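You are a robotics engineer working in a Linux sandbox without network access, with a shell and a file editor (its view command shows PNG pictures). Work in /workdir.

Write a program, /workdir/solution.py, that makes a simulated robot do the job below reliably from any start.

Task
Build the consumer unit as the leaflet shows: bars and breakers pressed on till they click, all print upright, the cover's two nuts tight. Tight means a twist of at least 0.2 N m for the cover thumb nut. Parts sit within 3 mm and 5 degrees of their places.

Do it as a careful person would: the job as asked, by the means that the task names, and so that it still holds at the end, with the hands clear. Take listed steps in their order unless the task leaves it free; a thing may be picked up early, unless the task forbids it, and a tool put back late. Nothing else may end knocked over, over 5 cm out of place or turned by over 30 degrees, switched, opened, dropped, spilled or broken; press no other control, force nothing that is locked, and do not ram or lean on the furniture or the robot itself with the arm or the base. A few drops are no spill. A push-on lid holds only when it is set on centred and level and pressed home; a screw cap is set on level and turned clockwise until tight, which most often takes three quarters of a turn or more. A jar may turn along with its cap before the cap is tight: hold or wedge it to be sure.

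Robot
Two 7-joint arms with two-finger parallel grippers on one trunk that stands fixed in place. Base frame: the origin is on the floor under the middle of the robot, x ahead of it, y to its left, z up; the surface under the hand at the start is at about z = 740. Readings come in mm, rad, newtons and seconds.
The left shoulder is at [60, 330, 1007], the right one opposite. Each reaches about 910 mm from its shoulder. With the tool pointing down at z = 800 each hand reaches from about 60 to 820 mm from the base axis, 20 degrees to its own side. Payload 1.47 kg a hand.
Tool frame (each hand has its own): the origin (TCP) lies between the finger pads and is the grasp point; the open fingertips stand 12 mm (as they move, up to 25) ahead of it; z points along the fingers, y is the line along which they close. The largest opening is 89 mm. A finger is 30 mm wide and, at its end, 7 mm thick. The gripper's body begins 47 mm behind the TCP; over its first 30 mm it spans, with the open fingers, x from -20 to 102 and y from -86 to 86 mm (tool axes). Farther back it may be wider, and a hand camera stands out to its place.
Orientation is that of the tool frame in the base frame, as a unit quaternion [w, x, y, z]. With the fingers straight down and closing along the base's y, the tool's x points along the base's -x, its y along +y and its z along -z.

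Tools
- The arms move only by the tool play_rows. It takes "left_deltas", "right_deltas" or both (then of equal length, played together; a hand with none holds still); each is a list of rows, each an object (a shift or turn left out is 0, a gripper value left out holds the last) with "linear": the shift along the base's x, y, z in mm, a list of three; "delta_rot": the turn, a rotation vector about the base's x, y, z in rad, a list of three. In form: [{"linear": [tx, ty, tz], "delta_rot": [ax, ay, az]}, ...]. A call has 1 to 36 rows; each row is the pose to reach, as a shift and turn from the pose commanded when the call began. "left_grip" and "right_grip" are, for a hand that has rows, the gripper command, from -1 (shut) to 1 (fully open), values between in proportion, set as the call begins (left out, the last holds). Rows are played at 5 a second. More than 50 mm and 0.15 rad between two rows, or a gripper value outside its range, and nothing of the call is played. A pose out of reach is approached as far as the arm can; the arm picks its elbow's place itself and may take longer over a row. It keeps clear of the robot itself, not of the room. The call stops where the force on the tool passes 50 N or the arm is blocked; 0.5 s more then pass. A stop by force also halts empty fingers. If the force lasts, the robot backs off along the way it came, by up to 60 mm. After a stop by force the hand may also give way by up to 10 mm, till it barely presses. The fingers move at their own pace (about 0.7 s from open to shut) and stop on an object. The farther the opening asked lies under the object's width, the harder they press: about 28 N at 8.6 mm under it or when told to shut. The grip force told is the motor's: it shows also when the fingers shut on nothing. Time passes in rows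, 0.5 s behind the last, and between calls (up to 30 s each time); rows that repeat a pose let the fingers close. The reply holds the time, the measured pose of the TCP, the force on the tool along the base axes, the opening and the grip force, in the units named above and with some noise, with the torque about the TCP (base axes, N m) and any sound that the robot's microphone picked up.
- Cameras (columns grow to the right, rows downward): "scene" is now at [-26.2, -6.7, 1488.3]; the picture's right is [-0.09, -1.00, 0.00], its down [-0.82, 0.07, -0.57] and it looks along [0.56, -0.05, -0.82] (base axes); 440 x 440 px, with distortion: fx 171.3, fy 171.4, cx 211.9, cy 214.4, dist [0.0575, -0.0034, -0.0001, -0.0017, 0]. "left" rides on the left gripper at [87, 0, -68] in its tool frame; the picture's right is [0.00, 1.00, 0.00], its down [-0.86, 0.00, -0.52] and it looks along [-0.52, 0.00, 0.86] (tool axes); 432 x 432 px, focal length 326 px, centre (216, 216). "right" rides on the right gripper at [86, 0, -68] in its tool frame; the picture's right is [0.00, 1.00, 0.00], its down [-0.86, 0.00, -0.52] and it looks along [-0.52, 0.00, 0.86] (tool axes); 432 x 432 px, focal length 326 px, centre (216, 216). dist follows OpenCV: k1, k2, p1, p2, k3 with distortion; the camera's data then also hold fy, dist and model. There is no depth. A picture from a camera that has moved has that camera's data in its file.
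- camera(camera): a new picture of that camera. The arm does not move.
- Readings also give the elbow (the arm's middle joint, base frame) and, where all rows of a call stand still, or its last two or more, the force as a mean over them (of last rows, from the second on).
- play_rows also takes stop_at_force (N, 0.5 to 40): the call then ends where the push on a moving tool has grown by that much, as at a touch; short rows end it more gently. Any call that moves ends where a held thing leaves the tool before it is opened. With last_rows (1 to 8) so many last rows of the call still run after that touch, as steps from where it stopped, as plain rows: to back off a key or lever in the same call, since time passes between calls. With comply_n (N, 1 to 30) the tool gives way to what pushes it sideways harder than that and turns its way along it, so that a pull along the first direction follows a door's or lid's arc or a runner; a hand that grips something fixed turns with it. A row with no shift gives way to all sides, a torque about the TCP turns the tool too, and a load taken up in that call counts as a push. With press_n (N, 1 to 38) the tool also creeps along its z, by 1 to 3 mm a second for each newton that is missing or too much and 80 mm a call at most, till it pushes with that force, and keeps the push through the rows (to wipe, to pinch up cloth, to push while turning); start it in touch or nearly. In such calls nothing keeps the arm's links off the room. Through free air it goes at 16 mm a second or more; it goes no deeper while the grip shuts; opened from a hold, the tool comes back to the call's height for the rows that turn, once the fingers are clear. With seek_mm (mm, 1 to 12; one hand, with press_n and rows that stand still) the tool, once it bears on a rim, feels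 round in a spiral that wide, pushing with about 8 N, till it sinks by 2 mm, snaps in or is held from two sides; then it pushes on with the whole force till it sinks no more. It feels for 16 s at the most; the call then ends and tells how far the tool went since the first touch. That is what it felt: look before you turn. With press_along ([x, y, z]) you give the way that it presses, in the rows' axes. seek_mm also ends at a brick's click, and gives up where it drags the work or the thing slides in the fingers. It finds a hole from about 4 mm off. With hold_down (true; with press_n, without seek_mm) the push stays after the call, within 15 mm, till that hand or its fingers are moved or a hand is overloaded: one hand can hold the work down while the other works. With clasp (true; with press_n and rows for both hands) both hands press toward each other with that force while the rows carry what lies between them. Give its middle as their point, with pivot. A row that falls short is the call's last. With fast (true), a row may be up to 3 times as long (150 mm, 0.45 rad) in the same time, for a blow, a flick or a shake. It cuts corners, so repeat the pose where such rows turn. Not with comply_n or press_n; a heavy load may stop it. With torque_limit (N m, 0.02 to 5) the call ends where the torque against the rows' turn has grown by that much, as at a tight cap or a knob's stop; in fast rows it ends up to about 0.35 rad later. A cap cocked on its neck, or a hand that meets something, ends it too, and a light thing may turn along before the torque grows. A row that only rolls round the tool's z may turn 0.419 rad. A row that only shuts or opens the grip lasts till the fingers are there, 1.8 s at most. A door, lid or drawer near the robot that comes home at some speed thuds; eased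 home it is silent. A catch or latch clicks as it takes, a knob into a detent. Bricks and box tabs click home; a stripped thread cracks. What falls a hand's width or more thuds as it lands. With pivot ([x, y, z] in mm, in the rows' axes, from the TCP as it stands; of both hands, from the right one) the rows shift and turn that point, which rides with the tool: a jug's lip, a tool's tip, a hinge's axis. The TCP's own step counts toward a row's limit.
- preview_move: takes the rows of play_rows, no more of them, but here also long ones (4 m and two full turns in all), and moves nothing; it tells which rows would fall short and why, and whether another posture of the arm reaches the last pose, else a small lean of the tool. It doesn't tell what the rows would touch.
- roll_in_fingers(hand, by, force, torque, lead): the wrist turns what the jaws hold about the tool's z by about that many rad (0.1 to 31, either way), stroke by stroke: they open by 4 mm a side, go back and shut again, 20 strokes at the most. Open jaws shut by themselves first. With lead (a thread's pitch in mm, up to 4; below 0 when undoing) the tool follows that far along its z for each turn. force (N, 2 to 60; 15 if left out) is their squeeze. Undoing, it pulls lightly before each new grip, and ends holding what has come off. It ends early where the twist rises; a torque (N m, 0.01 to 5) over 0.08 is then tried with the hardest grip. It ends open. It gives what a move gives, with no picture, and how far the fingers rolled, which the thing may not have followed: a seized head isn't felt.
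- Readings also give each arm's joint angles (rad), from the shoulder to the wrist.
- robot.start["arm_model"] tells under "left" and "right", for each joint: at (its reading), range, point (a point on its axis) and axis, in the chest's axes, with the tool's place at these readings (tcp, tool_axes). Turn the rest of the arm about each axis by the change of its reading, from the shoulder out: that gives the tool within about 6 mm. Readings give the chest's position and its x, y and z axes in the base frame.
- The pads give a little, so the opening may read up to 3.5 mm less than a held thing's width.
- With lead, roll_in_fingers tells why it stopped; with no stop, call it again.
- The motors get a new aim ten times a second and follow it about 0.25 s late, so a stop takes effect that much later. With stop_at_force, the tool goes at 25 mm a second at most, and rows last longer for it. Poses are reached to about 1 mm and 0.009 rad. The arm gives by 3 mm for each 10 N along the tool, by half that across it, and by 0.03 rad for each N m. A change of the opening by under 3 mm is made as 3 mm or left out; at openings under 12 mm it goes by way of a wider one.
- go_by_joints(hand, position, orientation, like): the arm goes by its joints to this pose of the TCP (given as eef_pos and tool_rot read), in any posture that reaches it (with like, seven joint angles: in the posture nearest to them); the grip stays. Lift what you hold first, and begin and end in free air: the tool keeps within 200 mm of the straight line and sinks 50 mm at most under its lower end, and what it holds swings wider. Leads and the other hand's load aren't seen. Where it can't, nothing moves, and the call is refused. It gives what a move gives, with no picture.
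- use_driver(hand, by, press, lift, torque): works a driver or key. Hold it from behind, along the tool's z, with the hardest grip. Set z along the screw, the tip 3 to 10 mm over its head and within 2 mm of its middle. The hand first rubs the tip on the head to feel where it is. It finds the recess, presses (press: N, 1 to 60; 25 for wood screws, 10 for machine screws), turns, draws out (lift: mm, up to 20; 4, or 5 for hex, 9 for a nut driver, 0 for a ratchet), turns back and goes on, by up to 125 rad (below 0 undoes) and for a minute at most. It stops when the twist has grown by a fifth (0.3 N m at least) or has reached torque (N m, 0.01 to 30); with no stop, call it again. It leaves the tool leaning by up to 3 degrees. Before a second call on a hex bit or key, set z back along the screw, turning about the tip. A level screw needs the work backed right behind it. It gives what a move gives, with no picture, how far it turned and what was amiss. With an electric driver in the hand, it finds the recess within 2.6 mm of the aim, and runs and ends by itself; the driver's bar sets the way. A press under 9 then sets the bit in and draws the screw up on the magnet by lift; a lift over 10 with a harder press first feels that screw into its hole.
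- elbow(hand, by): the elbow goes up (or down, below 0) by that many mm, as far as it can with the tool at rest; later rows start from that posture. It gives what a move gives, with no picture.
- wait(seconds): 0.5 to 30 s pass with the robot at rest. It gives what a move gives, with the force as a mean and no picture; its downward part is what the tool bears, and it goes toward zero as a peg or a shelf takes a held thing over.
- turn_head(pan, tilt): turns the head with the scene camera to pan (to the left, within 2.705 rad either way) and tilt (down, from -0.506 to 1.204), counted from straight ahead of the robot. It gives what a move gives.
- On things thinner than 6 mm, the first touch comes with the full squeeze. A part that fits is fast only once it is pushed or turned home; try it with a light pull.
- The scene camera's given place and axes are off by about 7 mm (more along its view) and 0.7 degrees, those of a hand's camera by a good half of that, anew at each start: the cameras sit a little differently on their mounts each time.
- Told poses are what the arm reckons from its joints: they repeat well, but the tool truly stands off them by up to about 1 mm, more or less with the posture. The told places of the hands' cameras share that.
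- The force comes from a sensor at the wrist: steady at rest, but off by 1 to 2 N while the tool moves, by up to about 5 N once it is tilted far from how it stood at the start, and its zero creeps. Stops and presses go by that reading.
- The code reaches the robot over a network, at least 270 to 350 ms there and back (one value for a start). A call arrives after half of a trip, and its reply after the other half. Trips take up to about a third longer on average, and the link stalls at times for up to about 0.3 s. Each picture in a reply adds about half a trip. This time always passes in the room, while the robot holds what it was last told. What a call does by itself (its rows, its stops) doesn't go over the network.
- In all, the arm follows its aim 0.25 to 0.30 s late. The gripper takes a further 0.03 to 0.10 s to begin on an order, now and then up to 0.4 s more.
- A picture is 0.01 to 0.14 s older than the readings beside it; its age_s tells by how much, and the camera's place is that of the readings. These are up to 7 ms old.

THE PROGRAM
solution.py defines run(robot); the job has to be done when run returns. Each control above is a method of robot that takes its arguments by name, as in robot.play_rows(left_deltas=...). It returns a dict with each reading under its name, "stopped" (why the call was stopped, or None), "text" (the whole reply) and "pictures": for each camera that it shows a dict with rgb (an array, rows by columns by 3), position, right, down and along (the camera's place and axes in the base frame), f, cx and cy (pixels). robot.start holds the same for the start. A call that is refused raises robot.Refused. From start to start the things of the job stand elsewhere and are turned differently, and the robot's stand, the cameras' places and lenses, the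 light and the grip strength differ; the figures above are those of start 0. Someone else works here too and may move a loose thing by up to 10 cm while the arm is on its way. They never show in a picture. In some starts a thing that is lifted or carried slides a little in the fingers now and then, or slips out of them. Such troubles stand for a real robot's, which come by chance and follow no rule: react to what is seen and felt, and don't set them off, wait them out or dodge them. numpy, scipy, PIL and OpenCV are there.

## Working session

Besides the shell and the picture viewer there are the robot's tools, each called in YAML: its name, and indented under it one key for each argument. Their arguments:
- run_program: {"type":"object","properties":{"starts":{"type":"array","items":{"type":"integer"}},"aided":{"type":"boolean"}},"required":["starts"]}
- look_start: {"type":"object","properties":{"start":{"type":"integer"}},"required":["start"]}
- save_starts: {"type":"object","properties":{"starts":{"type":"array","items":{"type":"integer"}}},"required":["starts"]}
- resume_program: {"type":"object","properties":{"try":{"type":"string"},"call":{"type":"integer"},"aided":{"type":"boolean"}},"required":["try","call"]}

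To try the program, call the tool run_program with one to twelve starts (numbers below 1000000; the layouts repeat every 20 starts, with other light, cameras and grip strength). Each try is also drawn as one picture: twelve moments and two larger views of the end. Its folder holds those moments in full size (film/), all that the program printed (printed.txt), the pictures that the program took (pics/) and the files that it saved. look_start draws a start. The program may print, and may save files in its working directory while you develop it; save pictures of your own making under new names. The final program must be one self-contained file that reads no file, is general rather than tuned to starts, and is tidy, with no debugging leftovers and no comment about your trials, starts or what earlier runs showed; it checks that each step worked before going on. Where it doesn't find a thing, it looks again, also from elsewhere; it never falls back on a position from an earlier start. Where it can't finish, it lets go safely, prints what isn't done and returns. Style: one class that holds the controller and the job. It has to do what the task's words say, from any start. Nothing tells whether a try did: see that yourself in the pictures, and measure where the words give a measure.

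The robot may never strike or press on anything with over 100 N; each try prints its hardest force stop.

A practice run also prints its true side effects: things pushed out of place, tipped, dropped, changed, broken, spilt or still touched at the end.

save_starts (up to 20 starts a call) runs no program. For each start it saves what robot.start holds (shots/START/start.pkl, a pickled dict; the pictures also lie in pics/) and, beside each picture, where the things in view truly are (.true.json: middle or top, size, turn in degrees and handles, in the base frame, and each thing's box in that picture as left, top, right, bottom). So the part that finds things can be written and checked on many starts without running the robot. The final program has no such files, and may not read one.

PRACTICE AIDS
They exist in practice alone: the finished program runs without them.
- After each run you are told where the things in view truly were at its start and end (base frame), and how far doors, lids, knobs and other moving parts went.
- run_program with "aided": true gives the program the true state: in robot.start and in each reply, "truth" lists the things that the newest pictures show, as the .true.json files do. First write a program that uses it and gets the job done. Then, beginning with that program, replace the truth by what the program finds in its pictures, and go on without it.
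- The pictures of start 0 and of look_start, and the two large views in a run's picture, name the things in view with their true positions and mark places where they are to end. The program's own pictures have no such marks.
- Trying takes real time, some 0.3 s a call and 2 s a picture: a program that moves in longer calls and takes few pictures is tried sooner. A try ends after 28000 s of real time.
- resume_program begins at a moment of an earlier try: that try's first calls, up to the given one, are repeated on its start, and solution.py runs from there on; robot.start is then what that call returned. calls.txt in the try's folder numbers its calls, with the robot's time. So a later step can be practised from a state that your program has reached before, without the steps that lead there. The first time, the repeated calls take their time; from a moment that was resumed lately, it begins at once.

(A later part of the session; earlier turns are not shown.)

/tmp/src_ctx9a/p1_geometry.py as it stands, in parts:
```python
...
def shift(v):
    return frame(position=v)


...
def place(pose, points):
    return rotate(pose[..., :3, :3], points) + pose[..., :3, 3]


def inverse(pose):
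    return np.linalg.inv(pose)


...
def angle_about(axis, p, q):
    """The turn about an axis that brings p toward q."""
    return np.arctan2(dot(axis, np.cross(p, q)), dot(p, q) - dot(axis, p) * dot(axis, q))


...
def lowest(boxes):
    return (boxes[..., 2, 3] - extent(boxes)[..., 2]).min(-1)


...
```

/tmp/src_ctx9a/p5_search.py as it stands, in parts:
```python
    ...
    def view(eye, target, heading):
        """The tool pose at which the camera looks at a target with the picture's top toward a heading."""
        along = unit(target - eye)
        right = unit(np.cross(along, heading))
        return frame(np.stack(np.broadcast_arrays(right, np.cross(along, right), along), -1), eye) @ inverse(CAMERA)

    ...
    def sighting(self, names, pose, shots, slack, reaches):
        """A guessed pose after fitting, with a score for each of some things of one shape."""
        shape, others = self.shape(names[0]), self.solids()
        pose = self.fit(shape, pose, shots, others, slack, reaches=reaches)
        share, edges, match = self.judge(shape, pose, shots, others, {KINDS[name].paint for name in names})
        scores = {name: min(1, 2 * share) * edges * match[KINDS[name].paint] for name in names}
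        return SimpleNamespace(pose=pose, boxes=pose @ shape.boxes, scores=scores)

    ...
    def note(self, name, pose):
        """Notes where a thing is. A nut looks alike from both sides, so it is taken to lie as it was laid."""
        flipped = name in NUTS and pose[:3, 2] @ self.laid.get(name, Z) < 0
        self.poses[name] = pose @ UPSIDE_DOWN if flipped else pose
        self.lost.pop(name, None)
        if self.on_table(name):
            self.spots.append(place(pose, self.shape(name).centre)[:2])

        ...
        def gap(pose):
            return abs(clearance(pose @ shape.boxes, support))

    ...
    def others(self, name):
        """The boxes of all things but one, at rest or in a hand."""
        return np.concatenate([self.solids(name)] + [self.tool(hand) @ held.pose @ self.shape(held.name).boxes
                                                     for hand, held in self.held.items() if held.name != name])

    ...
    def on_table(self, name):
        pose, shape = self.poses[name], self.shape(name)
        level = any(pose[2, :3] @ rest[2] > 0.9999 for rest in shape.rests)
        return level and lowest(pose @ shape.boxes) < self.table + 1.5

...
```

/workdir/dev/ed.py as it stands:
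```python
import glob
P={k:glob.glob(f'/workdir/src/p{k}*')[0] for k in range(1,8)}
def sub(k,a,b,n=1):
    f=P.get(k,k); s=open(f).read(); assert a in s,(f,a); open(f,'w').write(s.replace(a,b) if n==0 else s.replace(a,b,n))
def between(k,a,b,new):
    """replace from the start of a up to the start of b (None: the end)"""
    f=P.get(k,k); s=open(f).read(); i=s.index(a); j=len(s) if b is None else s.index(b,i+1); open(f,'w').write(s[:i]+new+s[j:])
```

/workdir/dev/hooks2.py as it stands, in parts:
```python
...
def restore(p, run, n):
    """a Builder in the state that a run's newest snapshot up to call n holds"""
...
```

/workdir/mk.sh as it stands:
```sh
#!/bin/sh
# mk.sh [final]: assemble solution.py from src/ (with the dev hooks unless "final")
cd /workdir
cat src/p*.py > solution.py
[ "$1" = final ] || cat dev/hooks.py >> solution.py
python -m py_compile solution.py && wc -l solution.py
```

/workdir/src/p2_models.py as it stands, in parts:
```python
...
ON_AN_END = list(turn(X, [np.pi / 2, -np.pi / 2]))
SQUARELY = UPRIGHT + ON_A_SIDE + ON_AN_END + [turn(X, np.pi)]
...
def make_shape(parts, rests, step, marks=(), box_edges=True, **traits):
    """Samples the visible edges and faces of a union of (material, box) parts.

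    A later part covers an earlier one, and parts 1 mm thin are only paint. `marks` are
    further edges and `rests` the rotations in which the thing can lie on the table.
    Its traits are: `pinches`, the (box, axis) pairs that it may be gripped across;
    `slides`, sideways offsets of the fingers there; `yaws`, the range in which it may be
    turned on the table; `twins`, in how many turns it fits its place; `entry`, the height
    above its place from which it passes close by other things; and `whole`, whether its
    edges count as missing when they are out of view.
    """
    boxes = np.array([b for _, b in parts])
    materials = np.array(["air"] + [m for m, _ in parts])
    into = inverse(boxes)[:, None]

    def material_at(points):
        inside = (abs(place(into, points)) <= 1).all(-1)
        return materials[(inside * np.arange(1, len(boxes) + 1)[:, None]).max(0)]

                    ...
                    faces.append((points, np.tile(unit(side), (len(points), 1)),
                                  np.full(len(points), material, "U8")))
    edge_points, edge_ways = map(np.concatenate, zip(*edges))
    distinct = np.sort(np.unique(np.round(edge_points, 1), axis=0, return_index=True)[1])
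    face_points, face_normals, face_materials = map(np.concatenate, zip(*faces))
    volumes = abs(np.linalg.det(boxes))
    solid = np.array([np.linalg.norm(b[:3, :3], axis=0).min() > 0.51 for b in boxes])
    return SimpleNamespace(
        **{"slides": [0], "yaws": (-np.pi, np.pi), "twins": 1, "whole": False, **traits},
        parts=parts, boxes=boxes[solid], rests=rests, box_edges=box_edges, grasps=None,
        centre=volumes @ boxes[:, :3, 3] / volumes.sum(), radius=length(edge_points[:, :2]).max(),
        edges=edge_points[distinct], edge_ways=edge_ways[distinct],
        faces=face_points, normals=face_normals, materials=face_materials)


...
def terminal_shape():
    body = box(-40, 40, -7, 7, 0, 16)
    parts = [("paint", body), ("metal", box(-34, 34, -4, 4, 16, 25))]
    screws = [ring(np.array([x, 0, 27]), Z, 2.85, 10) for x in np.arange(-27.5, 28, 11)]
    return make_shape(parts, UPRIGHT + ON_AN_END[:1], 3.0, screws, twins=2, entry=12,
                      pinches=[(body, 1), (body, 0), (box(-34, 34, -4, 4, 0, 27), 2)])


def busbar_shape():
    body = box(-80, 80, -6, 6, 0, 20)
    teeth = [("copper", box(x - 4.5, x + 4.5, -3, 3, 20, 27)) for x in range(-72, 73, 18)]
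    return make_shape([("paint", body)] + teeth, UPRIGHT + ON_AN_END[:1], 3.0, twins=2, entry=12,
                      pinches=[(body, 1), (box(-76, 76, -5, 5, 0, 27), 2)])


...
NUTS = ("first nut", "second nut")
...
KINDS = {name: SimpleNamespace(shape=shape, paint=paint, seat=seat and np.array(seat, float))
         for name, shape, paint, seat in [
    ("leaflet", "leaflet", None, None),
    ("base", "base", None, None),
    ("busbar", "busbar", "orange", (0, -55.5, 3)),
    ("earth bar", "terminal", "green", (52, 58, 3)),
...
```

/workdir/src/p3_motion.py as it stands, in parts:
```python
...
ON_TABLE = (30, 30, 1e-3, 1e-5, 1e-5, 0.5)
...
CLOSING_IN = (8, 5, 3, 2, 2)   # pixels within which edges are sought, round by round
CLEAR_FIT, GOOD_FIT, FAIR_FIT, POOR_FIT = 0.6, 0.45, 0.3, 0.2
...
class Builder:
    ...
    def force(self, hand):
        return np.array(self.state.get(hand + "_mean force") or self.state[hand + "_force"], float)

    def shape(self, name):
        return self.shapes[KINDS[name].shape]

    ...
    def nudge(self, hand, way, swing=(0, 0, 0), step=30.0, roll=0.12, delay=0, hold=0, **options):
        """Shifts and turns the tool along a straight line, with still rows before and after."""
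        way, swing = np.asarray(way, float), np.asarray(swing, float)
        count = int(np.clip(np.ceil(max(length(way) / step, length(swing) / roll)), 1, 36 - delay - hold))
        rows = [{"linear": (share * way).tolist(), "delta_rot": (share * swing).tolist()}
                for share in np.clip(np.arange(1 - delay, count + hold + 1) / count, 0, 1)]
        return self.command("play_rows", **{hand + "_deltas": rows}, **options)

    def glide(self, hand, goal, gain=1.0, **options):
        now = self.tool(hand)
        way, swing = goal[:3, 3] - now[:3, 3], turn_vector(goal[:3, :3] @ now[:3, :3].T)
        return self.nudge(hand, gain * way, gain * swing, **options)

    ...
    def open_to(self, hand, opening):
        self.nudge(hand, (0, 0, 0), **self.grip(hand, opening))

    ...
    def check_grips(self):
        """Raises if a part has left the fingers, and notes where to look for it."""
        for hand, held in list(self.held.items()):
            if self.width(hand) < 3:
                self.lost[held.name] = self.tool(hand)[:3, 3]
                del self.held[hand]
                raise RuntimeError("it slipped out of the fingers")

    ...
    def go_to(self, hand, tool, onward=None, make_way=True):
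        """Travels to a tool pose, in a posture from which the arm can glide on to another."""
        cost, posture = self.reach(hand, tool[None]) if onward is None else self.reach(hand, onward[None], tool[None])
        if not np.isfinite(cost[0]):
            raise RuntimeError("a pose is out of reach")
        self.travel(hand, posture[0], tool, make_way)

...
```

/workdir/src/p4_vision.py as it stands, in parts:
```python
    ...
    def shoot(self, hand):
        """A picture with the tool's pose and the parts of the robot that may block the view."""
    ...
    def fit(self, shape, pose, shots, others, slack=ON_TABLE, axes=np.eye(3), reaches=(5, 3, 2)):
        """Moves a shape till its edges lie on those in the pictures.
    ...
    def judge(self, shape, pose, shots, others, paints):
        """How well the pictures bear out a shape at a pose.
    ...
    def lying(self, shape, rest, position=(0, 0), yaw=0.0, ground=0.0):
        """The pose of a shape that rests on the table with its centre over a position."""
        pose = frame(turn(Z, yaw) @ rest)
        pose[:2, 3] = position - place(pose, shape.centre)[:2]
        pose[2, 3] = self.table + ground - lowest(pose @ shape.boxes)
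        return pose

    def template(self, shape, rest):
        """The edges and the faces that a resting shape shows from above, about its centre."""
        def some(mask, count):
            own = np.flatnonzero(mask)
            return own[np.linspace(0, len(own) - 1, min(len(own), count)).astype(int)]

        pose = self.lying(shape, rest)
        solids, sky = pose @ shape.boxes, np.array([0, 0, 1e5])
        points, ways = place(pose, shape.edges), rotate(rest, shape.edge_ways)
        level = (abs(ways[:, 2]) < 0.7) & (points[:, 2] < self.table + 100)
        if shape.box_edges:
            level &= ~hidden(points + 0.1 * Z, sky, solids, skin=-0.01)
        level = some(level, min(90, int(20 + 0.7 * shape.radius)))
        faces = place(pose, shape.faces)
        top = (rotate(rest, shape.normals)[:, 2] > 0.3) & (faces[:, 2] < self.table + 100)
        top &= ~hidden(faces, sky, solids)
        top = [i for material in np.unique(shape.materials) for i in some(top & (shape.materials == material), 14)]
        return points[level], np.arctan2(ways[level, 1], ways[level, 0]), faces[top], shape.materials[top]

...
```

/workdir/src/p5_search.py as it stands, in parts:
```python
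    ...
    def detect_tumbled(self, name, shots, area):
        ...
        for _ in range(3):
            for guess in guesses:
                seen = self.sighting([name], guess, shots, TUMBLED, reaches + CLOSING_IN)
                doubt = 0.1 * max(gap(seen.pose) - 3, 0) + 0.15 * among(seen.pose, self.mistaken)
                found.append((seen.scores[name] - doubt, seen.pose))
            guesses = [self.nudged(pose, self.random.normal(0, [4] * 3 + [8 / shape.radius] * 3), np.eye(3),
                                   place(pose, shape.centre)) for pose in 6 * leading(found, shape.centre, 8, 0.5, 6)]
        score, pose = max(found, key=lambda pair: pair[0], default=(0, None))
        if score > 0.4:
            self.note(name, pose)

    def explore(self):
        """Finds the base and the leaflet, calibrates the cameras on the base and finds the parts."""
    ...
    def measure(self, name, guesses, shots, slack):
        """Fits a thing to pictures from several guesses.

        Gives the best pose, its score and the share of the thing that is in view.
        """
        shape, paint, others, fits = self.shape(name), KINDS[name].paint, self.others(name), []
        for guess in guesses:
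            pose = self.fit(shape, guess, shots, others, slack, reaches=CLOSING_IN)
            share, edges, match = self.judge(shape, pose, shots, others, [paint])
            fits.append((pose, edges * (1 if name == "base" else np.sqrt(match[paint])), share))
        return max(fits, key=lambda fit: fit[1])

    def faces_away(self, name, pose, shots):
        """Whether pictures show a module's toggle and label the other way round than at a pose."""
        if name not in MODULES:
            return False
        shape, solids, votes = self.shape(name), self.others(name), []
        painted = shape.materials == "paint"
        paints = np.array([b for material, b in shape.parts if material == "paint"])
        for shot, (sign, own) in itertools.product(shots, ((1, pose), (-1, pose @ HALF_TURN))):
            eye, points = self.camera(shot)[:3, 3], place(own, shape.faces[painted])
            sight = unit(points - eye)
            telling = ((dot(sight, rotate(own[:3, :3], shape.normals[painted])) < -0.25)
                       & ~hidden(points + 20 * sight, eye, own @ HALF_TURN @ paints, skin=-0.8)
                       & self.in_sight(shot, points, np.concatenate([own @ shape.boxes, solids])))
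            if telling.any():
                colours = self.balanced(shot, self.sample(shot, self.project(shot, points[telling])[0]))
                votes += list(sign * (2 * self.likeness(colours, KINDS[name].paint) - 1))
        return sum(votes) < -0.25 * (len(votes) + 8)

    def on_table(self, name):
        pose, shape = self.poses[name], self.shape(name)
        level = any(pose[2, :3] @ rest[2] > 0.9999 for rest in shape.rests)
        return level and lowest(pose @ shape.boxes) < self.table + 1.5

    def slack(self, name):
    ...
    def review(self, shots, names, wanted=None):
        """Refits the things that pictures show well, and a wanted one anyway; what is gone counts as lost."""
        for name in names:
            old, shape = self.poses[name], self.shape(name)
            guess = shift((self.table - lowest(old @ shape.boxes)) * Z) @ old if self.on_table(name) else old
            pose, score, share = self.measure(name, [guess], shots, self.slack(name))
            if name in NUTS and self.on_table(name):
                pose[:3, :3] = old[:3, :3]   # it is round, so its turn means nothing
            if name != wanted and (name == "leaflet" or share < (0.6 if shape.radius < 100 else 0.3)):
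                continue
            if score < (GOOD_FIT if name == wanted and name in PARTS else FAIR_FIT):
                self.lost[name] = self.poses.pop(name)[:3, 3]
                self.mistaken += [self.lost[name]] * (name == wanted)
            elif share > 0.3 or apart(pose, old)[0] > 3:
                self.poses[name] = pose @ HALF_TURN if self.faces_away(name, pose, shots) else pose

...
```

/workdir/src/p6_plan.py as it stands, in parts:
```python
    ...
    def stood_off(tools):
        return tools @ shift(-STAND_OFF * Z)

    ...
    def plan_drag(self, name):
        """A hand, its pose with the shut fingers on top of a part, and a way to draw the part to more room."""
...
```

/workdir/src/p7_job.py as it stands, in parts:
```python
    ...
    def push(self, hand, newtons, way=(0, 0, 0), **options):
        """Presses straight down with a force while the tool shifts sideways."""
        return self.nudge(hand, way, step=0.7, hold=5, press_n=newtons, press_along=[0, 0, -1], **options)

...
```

View /tmp/m.png

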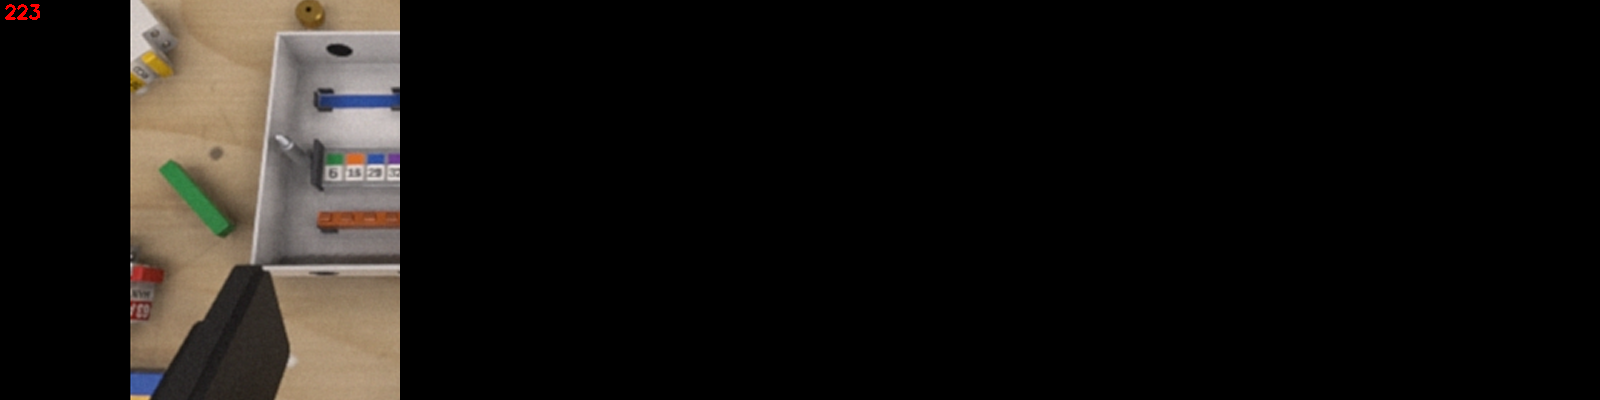

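```bash
cd /workdir/dev && python - <<'E'
from ed import *
between(5,"        shape, paint, others, fits = self.shape(name)","    def faces_away","""        shape, paint, others = self.shape(name), KINDS[name].paint, self.others(name)

        def fitted(guess):
            pose = self.fit(shape, guess, shots, others, slack, reaches=CLOSING_IN)
            share, edges, match = self.judge(shape, pose, shots, others, [paint])
            return pose, edges * (1 if name == "base" else np.sqrt(match[paint])), share

        best = max(map(fitted, guesses), key=lambda fit: fit[1])
        echoes = [fitted(best[0] @ shift(x * X)) for x in shape.echoes]
        return max([best] + [fit for fit in echoes if fit[1] > max(best[1] + 0.07, GOOD_FIT)], key=lambda fit: fit[1])

""")
sub(5,"""        pose, shape = self.poses[name], self.shape(name)
        level = any(pose[2, :3] @ rest[2] > 0.9999 for rest in shape.rests)
        return level and lowest(pose @ shape.boxes) < self.table + 1.5
""","""        pose = self.poses[name]
        return abs(pose[2, :3]).max() > 0.9999 and lowest(pose @ self.shape(name).boxes) < self.table + 1.5
""")
sub(5,"if name in NUTS and self.on_table(name):","if name in NUTS and self.on_table(name) and abs(old[2, 2]) > 0.5:")
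sub(5,"""        if score > 0.4:
            self.note(name, pose)
""","""        if score > 0.4:
            flat = self.sighting([name], self.laid_flat(shape, pose), shots, ON_TABLE, CLOSING_IN)
            self.note(name, flat.pose if flat.scores[name] > score - 0.1 and gap(flat.pose) < 1 else pose)
""")
sub(4,"""    def template(self""","""    def laid_flat(self, shape, pose):
        \"\"\"The nearest pose in which a shape lies squarely on the table.\"\"\"
        rest = max(SQUARELY, key=lambda rest: pose[2, :3] @ rest[2])
        yaw = angle_about(Z, X, pose[:3, :3] @ rest[0])
        return self.lying(shape, rest, place(pose, shape.centre)[:2], yaw)

    def template(self""")
sub(2,"""    turned on the table; `twins`, in how many turns it fits its place; `entry`, the height
    above its place from which it passes close by other things; and `whole`, whether its
    edges count as missing when they are out of view.
""","""    turned on the table; `twins`, in how many turns it fits its place; `echoes`, the shifts
    along x after which it looks much the same; `entry`, the height above its place from
    which it passes close by other things; and `whole`, whether its edges count as missing
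    when they are out of view.
""")
sub(2,'"twins": 1, "whole"','"twins": 1, "echoes": (), "whole"')
sub(2,"3.0, screws, twins=2, entry=12,","3.0, screws, twins=2, echoes=(-11, 11), entry=12,")
sub(2,"UPRIGHT + ON_AN_END[:1], 3.0, twins=2, entry=12,","UPRIGHT + ON_AN_END[:1], 3.0, twins=2, echoes=(-9, 9), entry=12,")
sub(3,"""                del self.held[hand]
""","""                self.laid.pop(held.name, None)
                del self.held[hand]
""")
E
cat > hooks3.py <<'E'
# drag experiment
def dev_run(p):
    b = restore(p, '032_start171', RESUME_AT); name = 'busbar'; B = b.poses['base']
    def where():
        b.open_to(hand, 60); b.shoot(hand)
        t = [t for t in p.truth if 'busbar' in t['name']][0]; return place(inverse(B), t['centre']), t['tilt']
    hand, tool, way = b.plan_drag(name)
    b.open_to(hand, 50); b.go_to(hand, b.stood_off(tool), tool); c0, _ = where(); c = c0; s = 1
    for kind in ('p4', 'p4', 'p8', 'p8', 'p14', 'p14', 'd2', 'd2', 'd4', 'd4'):
        s = -1 if c[0] > 0 else 1; way = s * 22 * B[:3, 0]; T = shift(B[:3, :3] @ ((c - c0) * (1, 0, 0))) @ tool
        b.glide(hand, shift(40 * Z) @ T); b.open_to(hand, 0)
        b.glide(hand, shift(-5 * Z) @ T, stop_at_force=3, step=4); t0 = b.tool(hand)[:3, 3]
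        if kind[0] == 'p': st = b.push(hand, int(kind[1:]), way, stop_at_force=25)
        else:
            b.nudge(hand, -int(kind[1:]) * Z, hold=2); st = b.nudge(hand, way, step=1.5, stop_at_force=25)
        F = b.force(hand); t1 = b.tool(hand)[:3, 3]
        b.nudge(hand, 76 * Z, step=15); c1, tilt = where()
        print(kind, s, 'tool', (B[:3, :3].T @ (t1 - t0)).round(1), 'bar', (c1 - c).round(1), tilt, 'F', F.round(1), bool(st)); c = c1
RESUME_AT = 95
E
grep -n "^== pick" ../runs/032_start171/log.txt | head -3; cd .. && ./mk.sh; awk 'length>120' src/p*.py
```

```text
61:== pick @65 busbar []
106:== pick @94 busbar []
139:== pick @116 busbar []
2125 solution.py
```

```bash
cd /workdir; cat dev/hooks3.py; cat mk.sh; wc -l src/*
```

```text
# drag experiment
def dev_run(p):
    b = restore(p, '032_start171', RESUME_AT); name = 'busbar'; B = b.poses['base']
    def where():
        b.open_to(hand, 60); b.shoot(hand)
        t = [t for t in p.truth if 'busbar' in t['name']][0]; return place(inverse(B), t['centre']), t['tilt']
    hand, tool, way = b.plan_drag(name)
    b.open_to(hand, 50); b.go_to(hand, b.stood_off(tool), tool); c0, _ = where(); c = c0; s = 1
    for kind in ('p4', 'p4', 'p8', 'p8', 'p14', 'p14', 'd2', 'd2', 'd4', 'd4'):
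        s = -1 if c[0] > 0 else 1; way = s * 22 * B[:3, 0]; T = shift(B[:3, :3] @ ((c - c0) * (1, 0, 0))) @ tool
        b.glide(hand, shift(40 * Z) @ T); b.open_to(hand, 0)
        b.glide(hand, shift(-5 * Z) @ T, stop_at_force=3, step=4); t0 = b.tool(hand)[:3, 3]
        if kind[0] == 'p': st = b.push(hand, int(kind[1:]), way, stop_at_force=25)
        else:
            b.nudge(hand, -int(kind[1:]) * Z, hold=2); st = b.nudge(hand, way, step=1.5, stop_at_force=25)
        F = b.force(hand); t1 = b.tool(hand)[:3, 3]
        b.nudge(hand, 76 * Z, step=15); c1, tilt = where()
        print(kind, s, 'tool', (B[:3, :3].T @ (t1 - t0)).round(1), 'bar', (c1 - c).round(1), tilt, 'F', F.round(1), bool(st)); c = c1
RESUME_AT = 95
#!/bin/sh
# mk.sh [final]: assemble solution.py from src/ (with the dev hooks unless "final")
cd /workdir
cat src/p*.py > solution.py
[ "$1" = final ] || cat dev/hooks.py >> solution.py
python -m py_compile solution.py && wc -l solution.py
   189 src/p1_geometry.py
   284 src/p2_models.py
   324 src/p3_motion.py
   268 src/p4_vision.py
   390 src/p5_search.py
   194 src/p6_plan.py
   411 src/p7_job.py
  2060 total
```

```bash
cd /workdir; cat src/p7*
```

```text
    # ------------------------------------------------------------ handling the parts

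    def close_on(self, hand, name, grasp, pose, first_shot, slack):
        """Glides from the stand-off to a grasp, feeling its way, and grips; notes how the part is held."""
        tool, opening, shape = pose @ grasp.tools[0], self.width(hand), self.shape(name)
        self.glide(hand, tool @ shift(-0.9 * STAND_OFF * Z))
        self.glide(hand, tool, stop_at_force=7, step=5)
        gripped = apart(self.tool(hand), tool)[0] < 3
        if gripped:
            self.settle(hand, tool, within=1.0)
            self.open_to(hand, 0)
            gripped = self.grips(hand, grasp)
        if not gripped:
            self.open_to(hand, opening)
            self.nudge(hand, -STAND_OFF * tool[:3, 2])
            raise RuntimeError("the fingers did not get hold of it")
        shot = self.shoot(hand)
        pose = self.fit(shape, pose, [first_shot, shot], self.others(name), slack, reaches=(6, 4, 3, 2, 2))
        off = inverse(shot.tool) @ pose @ grasp.tools[0]
        pose = frame(turn(Y, turn_vector(off[:3, :3])[1]), off[:3, 3] * (1, 0, 1)) @ inverse(grasp.tools[0])
        self.held[hand] = SimpleNamespace(name=name, pose=pose, grasp=grasp, doubts=0,
                                          shape=self.traced(shape, shot.tool @ pose, shot))

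    def let_go(self, hand, gap=2.5):
        """Opens the fingers a little; gives the part's name and pose."""
        held = self.held.pop(hand)
        pose = self.tool(hand) @ held.pose
        self.open_to(hand, held.grasp.widths[0] + 2 * gap)
        return held.name, pose

    def pick(self, name):
        """Grips a part and lifts it; one that cannot be gripped where it lies is drawn aside instead."""
        plan = self.plan_pick(name)
        if not plan or len(self.missed) % 3 == 2:
            self.missed += self.missed[-1:]
            return self.drag(name)
        hand, grasp = plan
        planned, gaps = self.poses[name] @ grasp.tools, (8, 5, 2.5)
        rooms = np.array([self.finger_room(planned, grasp.widths, gap, self.solids(name), 3)[0] for gap in gaps])
        self.open_to(hand, grasp.widths[0] + 2 * gaps[np.argmax(rooms >= rooms[-1] - 0.1)])
        self.missed.append(grasp.tools[0])
        self.go_to(hand, self.stood_off(planned[0]), planned[0])
        del self.missed[-1]
        shot = self.shoot(hand)
        self.recheck(shot, name)
        distance, angle = apart(self.poses[name] @ grasp.tools[0], planned[0])
        if distance > 12 or angle > 0.2 or not np.isfinite(self.hold_costs(name, grasp, self.poses[name])[0]):
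            raise RuntimeError("it has to be taken in another way")
        slack, pose = self.slack(name), self.poses.pop(name)
        self.lost[name] = pose[:3, 3]
        self.missed.append(grasp.tools[0])
        self.close_on(hand, name, grasp, pose, shot, slack)
        gripped = self.tool(hand)
        if self.nudge(hand, CARRY_HEIGHT * Z, step=5, stop_at_force=9):
            self.command("wait", seconds=1)
            if self.grips(hand, grasp):
                self.clicked.add(name)   # if it is then seen in its place, it was fast there already
            self.glide(hand, gripped, step=5, stop_at_force=9)
            self.let_go(hand)
            raise RuntimeError("it does not come up with the hand")
        del self.lost[name], self.missed[-1]
        self.track(hand)

    def drag(self, name):
        hand, tool, way = self.plan_drag(name)
        self.drawn_to.append(place(self.poses[name], self.shape(name).centre) + way)
        self.open_to(hand, 50)
        self.go_to(hand, self.stood_off(tool), tool)
        self.recheck(self.shoot(hand), name)
        self.lost[name] = self.poses.pop(name)[:3, 3]
        self.open_to(hand, 0)
        self.glide(hand, shift(-5 * Z) @ tool, stop_at_force=3, step=4)
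        self.push(hand, 4, way, stop_at_force=12)
        self.nudge(hand, CARRY_HEIGHT * Z, step=15)

    def hand_over(self, giver, grasp, pose):
        taker, held = OTHER[giver], self.held[giver]
        self.open_to(taker, grasp.widths[0] + 12)
        self.go_to(giver, pose @ inverse(held.pose))
        self.track(giver)
        tool = self.tool(giver) @ held.pose @ grasp.tools[0]
        self.go_to(taker, self.stood_off(tool), tool, make_way=False)
        shot = self.shoot(taker)
        seen, score, _ = self.measure(held.name, self.slid_poses(giver)[:20], [shot], IN_THE_AIR)
        if score < POOR_FIT:
            raise RuntimeError("it cannot be made out in the fingers")
        self.check_facing(held, seen, shot)
        giver_boxes = self.tool(giver) @ gripper_boxes(self.width(giver))
        if self.finger_room(seen @ grasp.tools, grasp.widths, 6, giver_boxes)[0] < 0:
            raise RuntimeError("it has slid into the way")
        self.close_on(taker, held.name, grasp, seen, shot, IN_THE_AIR)
        self.let_go(giver, gap=5)
        self.nudge(giver, -STAND_OFF * self.tool(giver)[:3, 2])
        self.track(taker)

    def put_down(self, hand):
        """Lays the held part on bare table."""
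        tool = self.plan_put_down(hand) @ inverse(self.held[hand].pose)
        self.go_to(hand, shift(CARRY_HEIGHT * Z) @ tool, tool)
        self.lower(hand)

    def lower(self, hand):
        """Lowers the held part till it touches and leaves it there, to be found anew."""
        start = self.tool(hand)
        self.nudge(hand, (self.table - 10 - lowest(start @ self.hand_boxes(hand))) * Z, stop_at_force=3, step=4)
        name, pose = self.let_go(hand, gap=4)
        self.lost[name], self.laid[name] = pose[:3, 3], pose[:3, 2]
        self.glide(hand, start)

    def pass_on(self, hand):
        """Takes a held part to its place, or to the other hand, or back to the table."""
        name, grasp = self.held[hand].name, self.held_grasp(hand)
        costs, meeting = self.seat_costs(hand, name, grasp)[:, 0], [np.inf]
        if name in BARS + MODULES and costs.min() > HAND_OVER_COST + 3:
            meeting = self.plan_hand_over(hand, name, grasp, np.zeros(1))
        if self.held[hand].doubts > 2:
            self.put_down(hand)
        elif meeting[0] + 1 < costs.min():
            self.hand_over(hand, *meeting[2:])
        elif np.isfinite(costs.min()):
            self.seat(hand, self.seats(name)[costs.argmin()])
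        else:
            self.put_down(hand)

    # ------------------------------------------------------------ building

    def seat(self, hand, seat):
        """Lowers the held part to its place, steered by pictures of it and the base, and leaves it there."""
        held = self.held[hand]
        name, shape = held.name, self.shape(held.name)
        entry, aside = shape.entry * Z, -3 * X * (name in MODULES)

        def goal(offset=0 * Z):
            return self.poses["base"] @ shift(offset) @ seat @ inverse(held.pose)

        def look():
            self.recheck(self.track(hand), "base")
            if not np.isfinite(self.hold_costs(name, self.held_grasp(hand), self.poses["base"] @ seat, True)[0]):
                raise RuntimeError("it has slid too far in the fingers")

        def height():
            return self.tool(hand)[2, 3] - goal()[2, 3]

        self.go_to(hand, self.over_seat(name, goal(aside)), goal())
        look()
        self.settle(hand, self.over_seat(name, goal(aside)), held.pose[:3, 3], within=1.2)
        if self.glide(hand, goal(aside + entry), stop_at_force=7, step=5):
            raise RuntimeError("it met something on its way down")
        look()
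        self.settle(hand, goal(entry), held.pose[:3, 3])
        self.clicked.discard(name)
        self.glide(hand, goal(-2 * Z), stop_at_force=4, step=3)
        newtons, low_enough = (10, 6.5) if name in BARS + MODULES else (4, 2.5)
        self.push(hand, newtons, comply_n=1.5)
        for reach in (1.2, 1.8, 2.6):
            if height() > low_enough:
                self.wiggle(hand, 4, reach, 1 / max(shape.radius, 80), self.tool(hand)[:3, :3] @ held.pose[:3, 3])
                self.push(hand, newtons, comply_n=1.5)
        off = self.tool(hand)[:3, 3] - goal()[:3, 3]
        self.push(hand, 1, comply_n=1.5)
        if name in NUTS and off[2] < -3.5:   # upside down, it slides over the thread
            self.mistook(held, UPSIDE_DOWN)
        if off[2] > low_enough or length(off[:2]) > 3.2:
            raise RuntimeError("it does not go down to its place")
        if KINDS[name].shape == "double" and name not in self.clicked:
            self.lean(hand)
        self.let_go(hand)
        self.placed[name] = seat
        self.glide(hand, self.over_seat(name, self.tool(hand)), step=15)

    def lean(self, hand):
        """Leans a wide module on what stands beside it, since it would not keep its balance on the clip."""
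        along, across = self.poses["base"][:3, :2].T
        foot = self.tool(hand)[:3, :3] @ self.held[hand].pose[:3, 3]
        self.push(hand, 1, 1.2 * along, swing=0.02 * across, comply_n=4, pivot=foot.tolist())

    def push(self, hand, newtons, way=(0, 0, 0), **options):
        """Presses straight down with a force while the tool shifts sideways."""
        return self.nudge(hand, way, step=0.7, hold=5, press_n=newtons, press_along=[0, 0, -1], **options)

    def wiggle(self, hand, newtons, reach, twist=0.0, pivot=(0, 0, 0)):
        """Moves the tool to and fro while it presses down, so that a part goes in where it fits."""
        waves = reach * np.sin(np.outer(np.arange(1, 37) * np.pi / 18, (3, 4, 5)))
        rows = [{"linear": [x, y, 0], "delta_rot": [0, 0, twist * arc]} for x, y, arc in waves.tolist()]
        return self.command("play_rows", **{hand + "_deltas": rows}, press_n=newtons, press_along=[0, 0, -1],
                            pivot=[float(v) for v in pivot])

    def press_till_click(self, hand, name, tool):
        """Presses harder and harder, and steers against the arm's give so that the part stays upright."""
        at_rest, drift, steered = self.force(hand), np.zeros(3), np.zeros(3)
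        self.glide(hand, shift(-2 * Z) @ tool, stop_at_force=4, step=3)
        for newtons in (6, 10, 14, 18, 22, 26, 30, 34, 38):
            miss = (tool[:3, 3] - self.tool(hand)[:3, 3] + GIVE * (self.force(hand) - at_rest)) * (1, 1, 0)
            drift += 0.4 * miss * (newtons > 6)
            steered += miss + drift
            stopped = self.push(hand, newtons, miss + drift)
            if stopped or name in self.clicked:
                break
        for reach in (1.2, 2.2):
            if not stopped and name not in self.clicked:
                stopped = self.wiggle(hand, newtons, reach)
        if not stopped and name not in self.clicked:
            stopped = self.nudge(hand, 0.15 * steered - 4 * Z, step=0.5, hold=2)
        for share in (2 / 3, 1 / 3, 0.05):
            if not stopped:
                stopped = self.push(hand, max(share * newtons, 1), -steered / 3)

    def inspect(self, hand, name):
        """Raises unless a part is seen to stand in its place."""
        shot = self.shoot(hand)
        self.recheck(shot, "base")
        if not self.stands(name, self.placed[name], [shot], fast=name in self.clicked and name in BARS + MODULES):
            self.clicked.discard(name)
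            pose, score = self.near_seat(name, self.placed.pop(name), [shot])
            if score > CLEAR_FIT:
                self.poses[name] = pose
            else:
                self.lost[name] = pose[:3, 3]
            raise RuntimeError("it does not stand in its place")

    def hover(self, choices, rise, name):
        """Takes a hand over the handiest of some series of tool poses at a part, given in the base's frame."""
        plans = []
        for hand, (index, tools) in itertools.product(HANDS, enumerate(self.poses["base"] @ choices)):
            cost, postures = self.reach(hand, tools, shift(rise * Z) @ tools)
            room = clearance(tools[:, None] @ gripper_boxes(NUT_WIDTH + 6), self.obstacles("base", name)).min()
            lean = 1 + tools[0, 2, 2]
            plans.append((cost.mean() + 2 * np.ptp(postures[:, 6]) + 80 * lean + 100 * (room < 3), hand, index))
        _, hand, index = min(plans)
        tool = self.poses["base"] @ choices[index, 0]
        self.go_to(hand, shift(rise * Z) @ tool, tool)
        return hand, index

    def press_home(self, name):
        """Presses on a part with the shut fingers, beside its toggle, till it clicks."""
        top = KINDS[name].seat + ((0, 3, 62) if name in MODULES else (0, 0, 27))
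        upright = frame(turn(Z, [0, np.pi]) @ turn(X, np.pi), top + finger_tip(0) * Z)
        leans = [spin(axis, lean, top) for axis in [X] + [Y] * (name in BARS) for lean in (-0.25, -0.12, 0.12, 0.25)]
        presses = np.concatenate([upright] + [lean @ upright for lean in leans])
        rise = max(CARRY_HEIGHT - top[2], 45)
        hand, index = self.hover(presses[:, None], rise, name)
        self.open_to(hand, 50)
        self.inspect(hand, name)
        if name not in self.clicked:
            tool = self.poses["base"] @ presses[index]
            self.open_to(hand, 0)
            self.settle(hand, shift(20 * Z) @ tool, within=0.8)
            self.press_till_click(hand, name, tool)
            self.nudge(hand, rise * Z, step=15)
            self.open_to(hand, 50)
            self.inspect(hand, name)
        if name not in self.clicked:
            self.poses[name] = self.poses["base"] @ self.placed.pop(name)
            raise RuntimeError("it does not click")

    def fasten(self, name):
        """Makes a part fast that stands in its place."""
        if name in NUTS:
            self.tighten(name)
        elif name == "cover":
            self.inspect(min(HANDS, key=lambda hand: apart(self.tool(hand), self.poses["base"])[0]), name)
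        else:
            self.press_home(name)
        del self.placed[name]
        self.count_as_done(name)
        self.missed, self.drawn_to, self.unsure = [], [], name == MODULES[-1]

    def count_as_done(self, name, done=True):
        """Adds a part to the base's model, or takes it out again."""
        self.done = [part for part in PARTS if (done if part == name else part in self.done)]
        self.shapes["base"] = base_shape([
            (KINDS[part].paint if material == "paint" else material, shift(KINDS[part].seat) @ b)
            for part in self.done if part not in NUTS for material, b in self.shape(part).parts])

    def tighten(self, name):
        """Turns a nut down its stud in short strokes, with the fingers set off to clear the modules."""
        stud = KINDS[name].seat * (1, 1, 0) + (RIM + 9.5 + finger_tip(NUT_WIDTH)) * Z
        holds = frame(turn(Z, [0, np.pi]) @ turn(X, np.pi), stud + 10 * np.sign(stud[0]) * X)
        hand, index = self.hover(spin(Z, [0, STROKE / 2, -STROKE / 2], stud) @ holds[:, None], 50, name)
        self.open_to(hand, NUT_WIDTH + 5)
        self.inspect(hand, name)
        middle, axis = self.poses["base"] @ holds[index], place(inverse(holds[index]), stud)

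        def stroke(angle, opening, way=(0, 0, 0), **options):
            """Sets the fingers, then turns about the stud to an angle from the middle."""
            now = self.tool(hand)[:3, :3]
            swing = (angle + angle_about(Z, now[:, 1], middle[:3, 1])) * Z
            return self.nudge(hand, way, swing, delay=3, pivot=(now @ axis).tolist(),
                              **self.grip(hand, opening), **options)

        def twist():
            lever = self.tool(hand)[:3, :3] @ axis / 1000
            return self.state[hand + "_wrist_torque"][2] - np.cross(lever, self.force(hand))[2]

        def final_twist():
            """Turns on in small steps, and gives the most twist that the nut holds at rest."""
            slack, most = twist(), 0.0
            for angle in STROKE / 2 - 0.04 * np.arange(1, 20):
                stroke(angle, 0, hold=2)
                if self.width(hand) < NUT_WIDTH / 2:
                    return 0.0
                most = max(most, twist() - slack)
                if most > 1.2 * TIGHT:
                    break
            return most

        self.settle(hand, shift(50 * Z) @ middle, within=0.8)
        if self.glide(hand, middle, stop_at_force=7, step=5):
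            raise RuntimeError("the fingers met something")
        snug, held, back = False, 0.0, np.zeros(3)
        for _ in range(45):
            stroke(STROKE / 2, NUT_WIDTH + 5, back, fast=True, roll=0.35)
            back = 0.3 * place(middle - self.tool(hand), axis)   # keeps the hand from wandering off the nut
            if snug:
                held, snug = final_twist(), False
            else:
                snug = bool(stroke(-STROKE / 2, 0, -0.8 * Z, torque_limit=0.8 * TIGHT, roll=0.14))
                back += 0.8 * Z * (not snug)
            if held > TIGHT or self.width(hand) < NUT_WIDTH / 2:
                break
        stroke(0, NUT_WIDTH + 5)
        self.nudge(hand, 30 * Z, step=15)
        lift = finger_tip(0) - finger_tip(NUT_WIDTH) + 6.5
        top = self.feel(hand, self.poses["base"] @ shift(lift * Z) @ holds[index])
        if held <= TIGHT or top > self.table + RIM + 3 + NUT_HEIGHT + 1.5:
            raise RuntimeError("it does not turn down tight")
        print(f"The {name} is tight at {held:.2f} N m.")

    def feel(self, hand, tool):
        """The height at which the shut fingers touch something on their way down to a pose."""
        start = self.tool(hand)
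        self.open_to(hand, 0)
        self.glide(hand, tool, stop_at_force=4, step=3)
        height = self.tool(hand)[2, 3] - finger_tip(0)
        self.glide(hand, shift(20 * Z) @ start, step=15)
        return height

    def back_off(self):
        """Lifts the hands clear of the things on the table."""
        for hand in HANDS:
            rise = self.table + CARRY_HEIGHT - lowest(self.tool(hand) @ self.hand_boxes(hand))
            if rise > 10:
                self.nudge(hand, rise * Z, step=15)

    def next_part(self):
        return next((name for name in PARTS if name not in self.done), None)

    def advance(self):
        """Takes the next step of the job."""
        name = self.next_part()
        if not self.calibrated:
            return self.explore()
        for needed in ["base"] + [name] * (not self.held and name not in self.placed):
            if needed not in self.poses:
                self.lost.setdefault(needed, None)
        if self.lost:
            self.search()
        elif self.held:
            self.pass_on(next(iter(self.held)))
        elif self.unsure:
            self.look_over()
        elif name in self.placed:
            self.fasten(name)
        else:
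            self.pick(name)

    def recover(self, troubles):
        """Gets clear after a step has failed; after several, everything is to be looked over."""
        if len(self.held) == 2:
            self.let_go(next(iter(self.held)), gap=5)
        for held in self.held.values():
            held.doubts += 1
        self.unsure = troubles % 3 == 0 or self.unsure and bool(self.held)
        self.back_off()

    def install(self):
        """Works on the next part till it is fast; gives what went wrong if it cannot."""
        name, troubles = self.next_part(), []
        for _ in range(60):
            try:
                self.advance()
            except Exception as trouble:
                troubles.append(str(trouble))
                    self.recover(len(troubles))
            if name in self.done:
                return None
            if len(troubles) > 12 or sum("not found" in trouble for trouble in troubles) > 2:
                return troubles[-1]
        return "no attempt has brought it to its place"

    def withdraw(self):
        """Lays down whatever is still held and takes both hands away."""
        for step, hand in itertools.product((self.put_down, self.lower, self.park), HANDS):
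            with contextlib.suppress(RuntimeError, self.robot.Refused):
                if hand in self.held or step == self.park:
                    step(hand)

    def build(self):
        trouble = None
        while self.next_part() and not trouble:
            trouble = self.install()
        self.withdraw()
        if trouble:
            left = ", ".join(name for name in PARTS if name not in self.done)
            print(f"Stopped at the {self.next_part()}: {trouble}. Not done: {left}.")


def run(robot):
    Builder(robot).build()
```

```bash
cd /workdir; sed -i 's/RESUME_AT = 95/RESUME_AT = 94/' dev/hooks3.py; ./mk.sh; ls runs/032_start171/snap | head -30
```

```text
2125 solution.py
0000.pkl
0054.pkl
0065.pkl
0079.pkl
0082.pkl
0094.pkl
0104.pkl
0116.pkl
0126.pkl
0138.pkl
0148.pkl
0160.pkl
0170.pkl
0182.pkl
0192.pkl
0204.pkl
0214.pkl
0226.pkl
0236.pkl
0248.pkl
0258.pkl
0270.pkl
0280.pkl
0292.pkl
0302.pkl
0314.pkl
0324.pkl
0336.pkl
0346.pkl
0358.pkl
```

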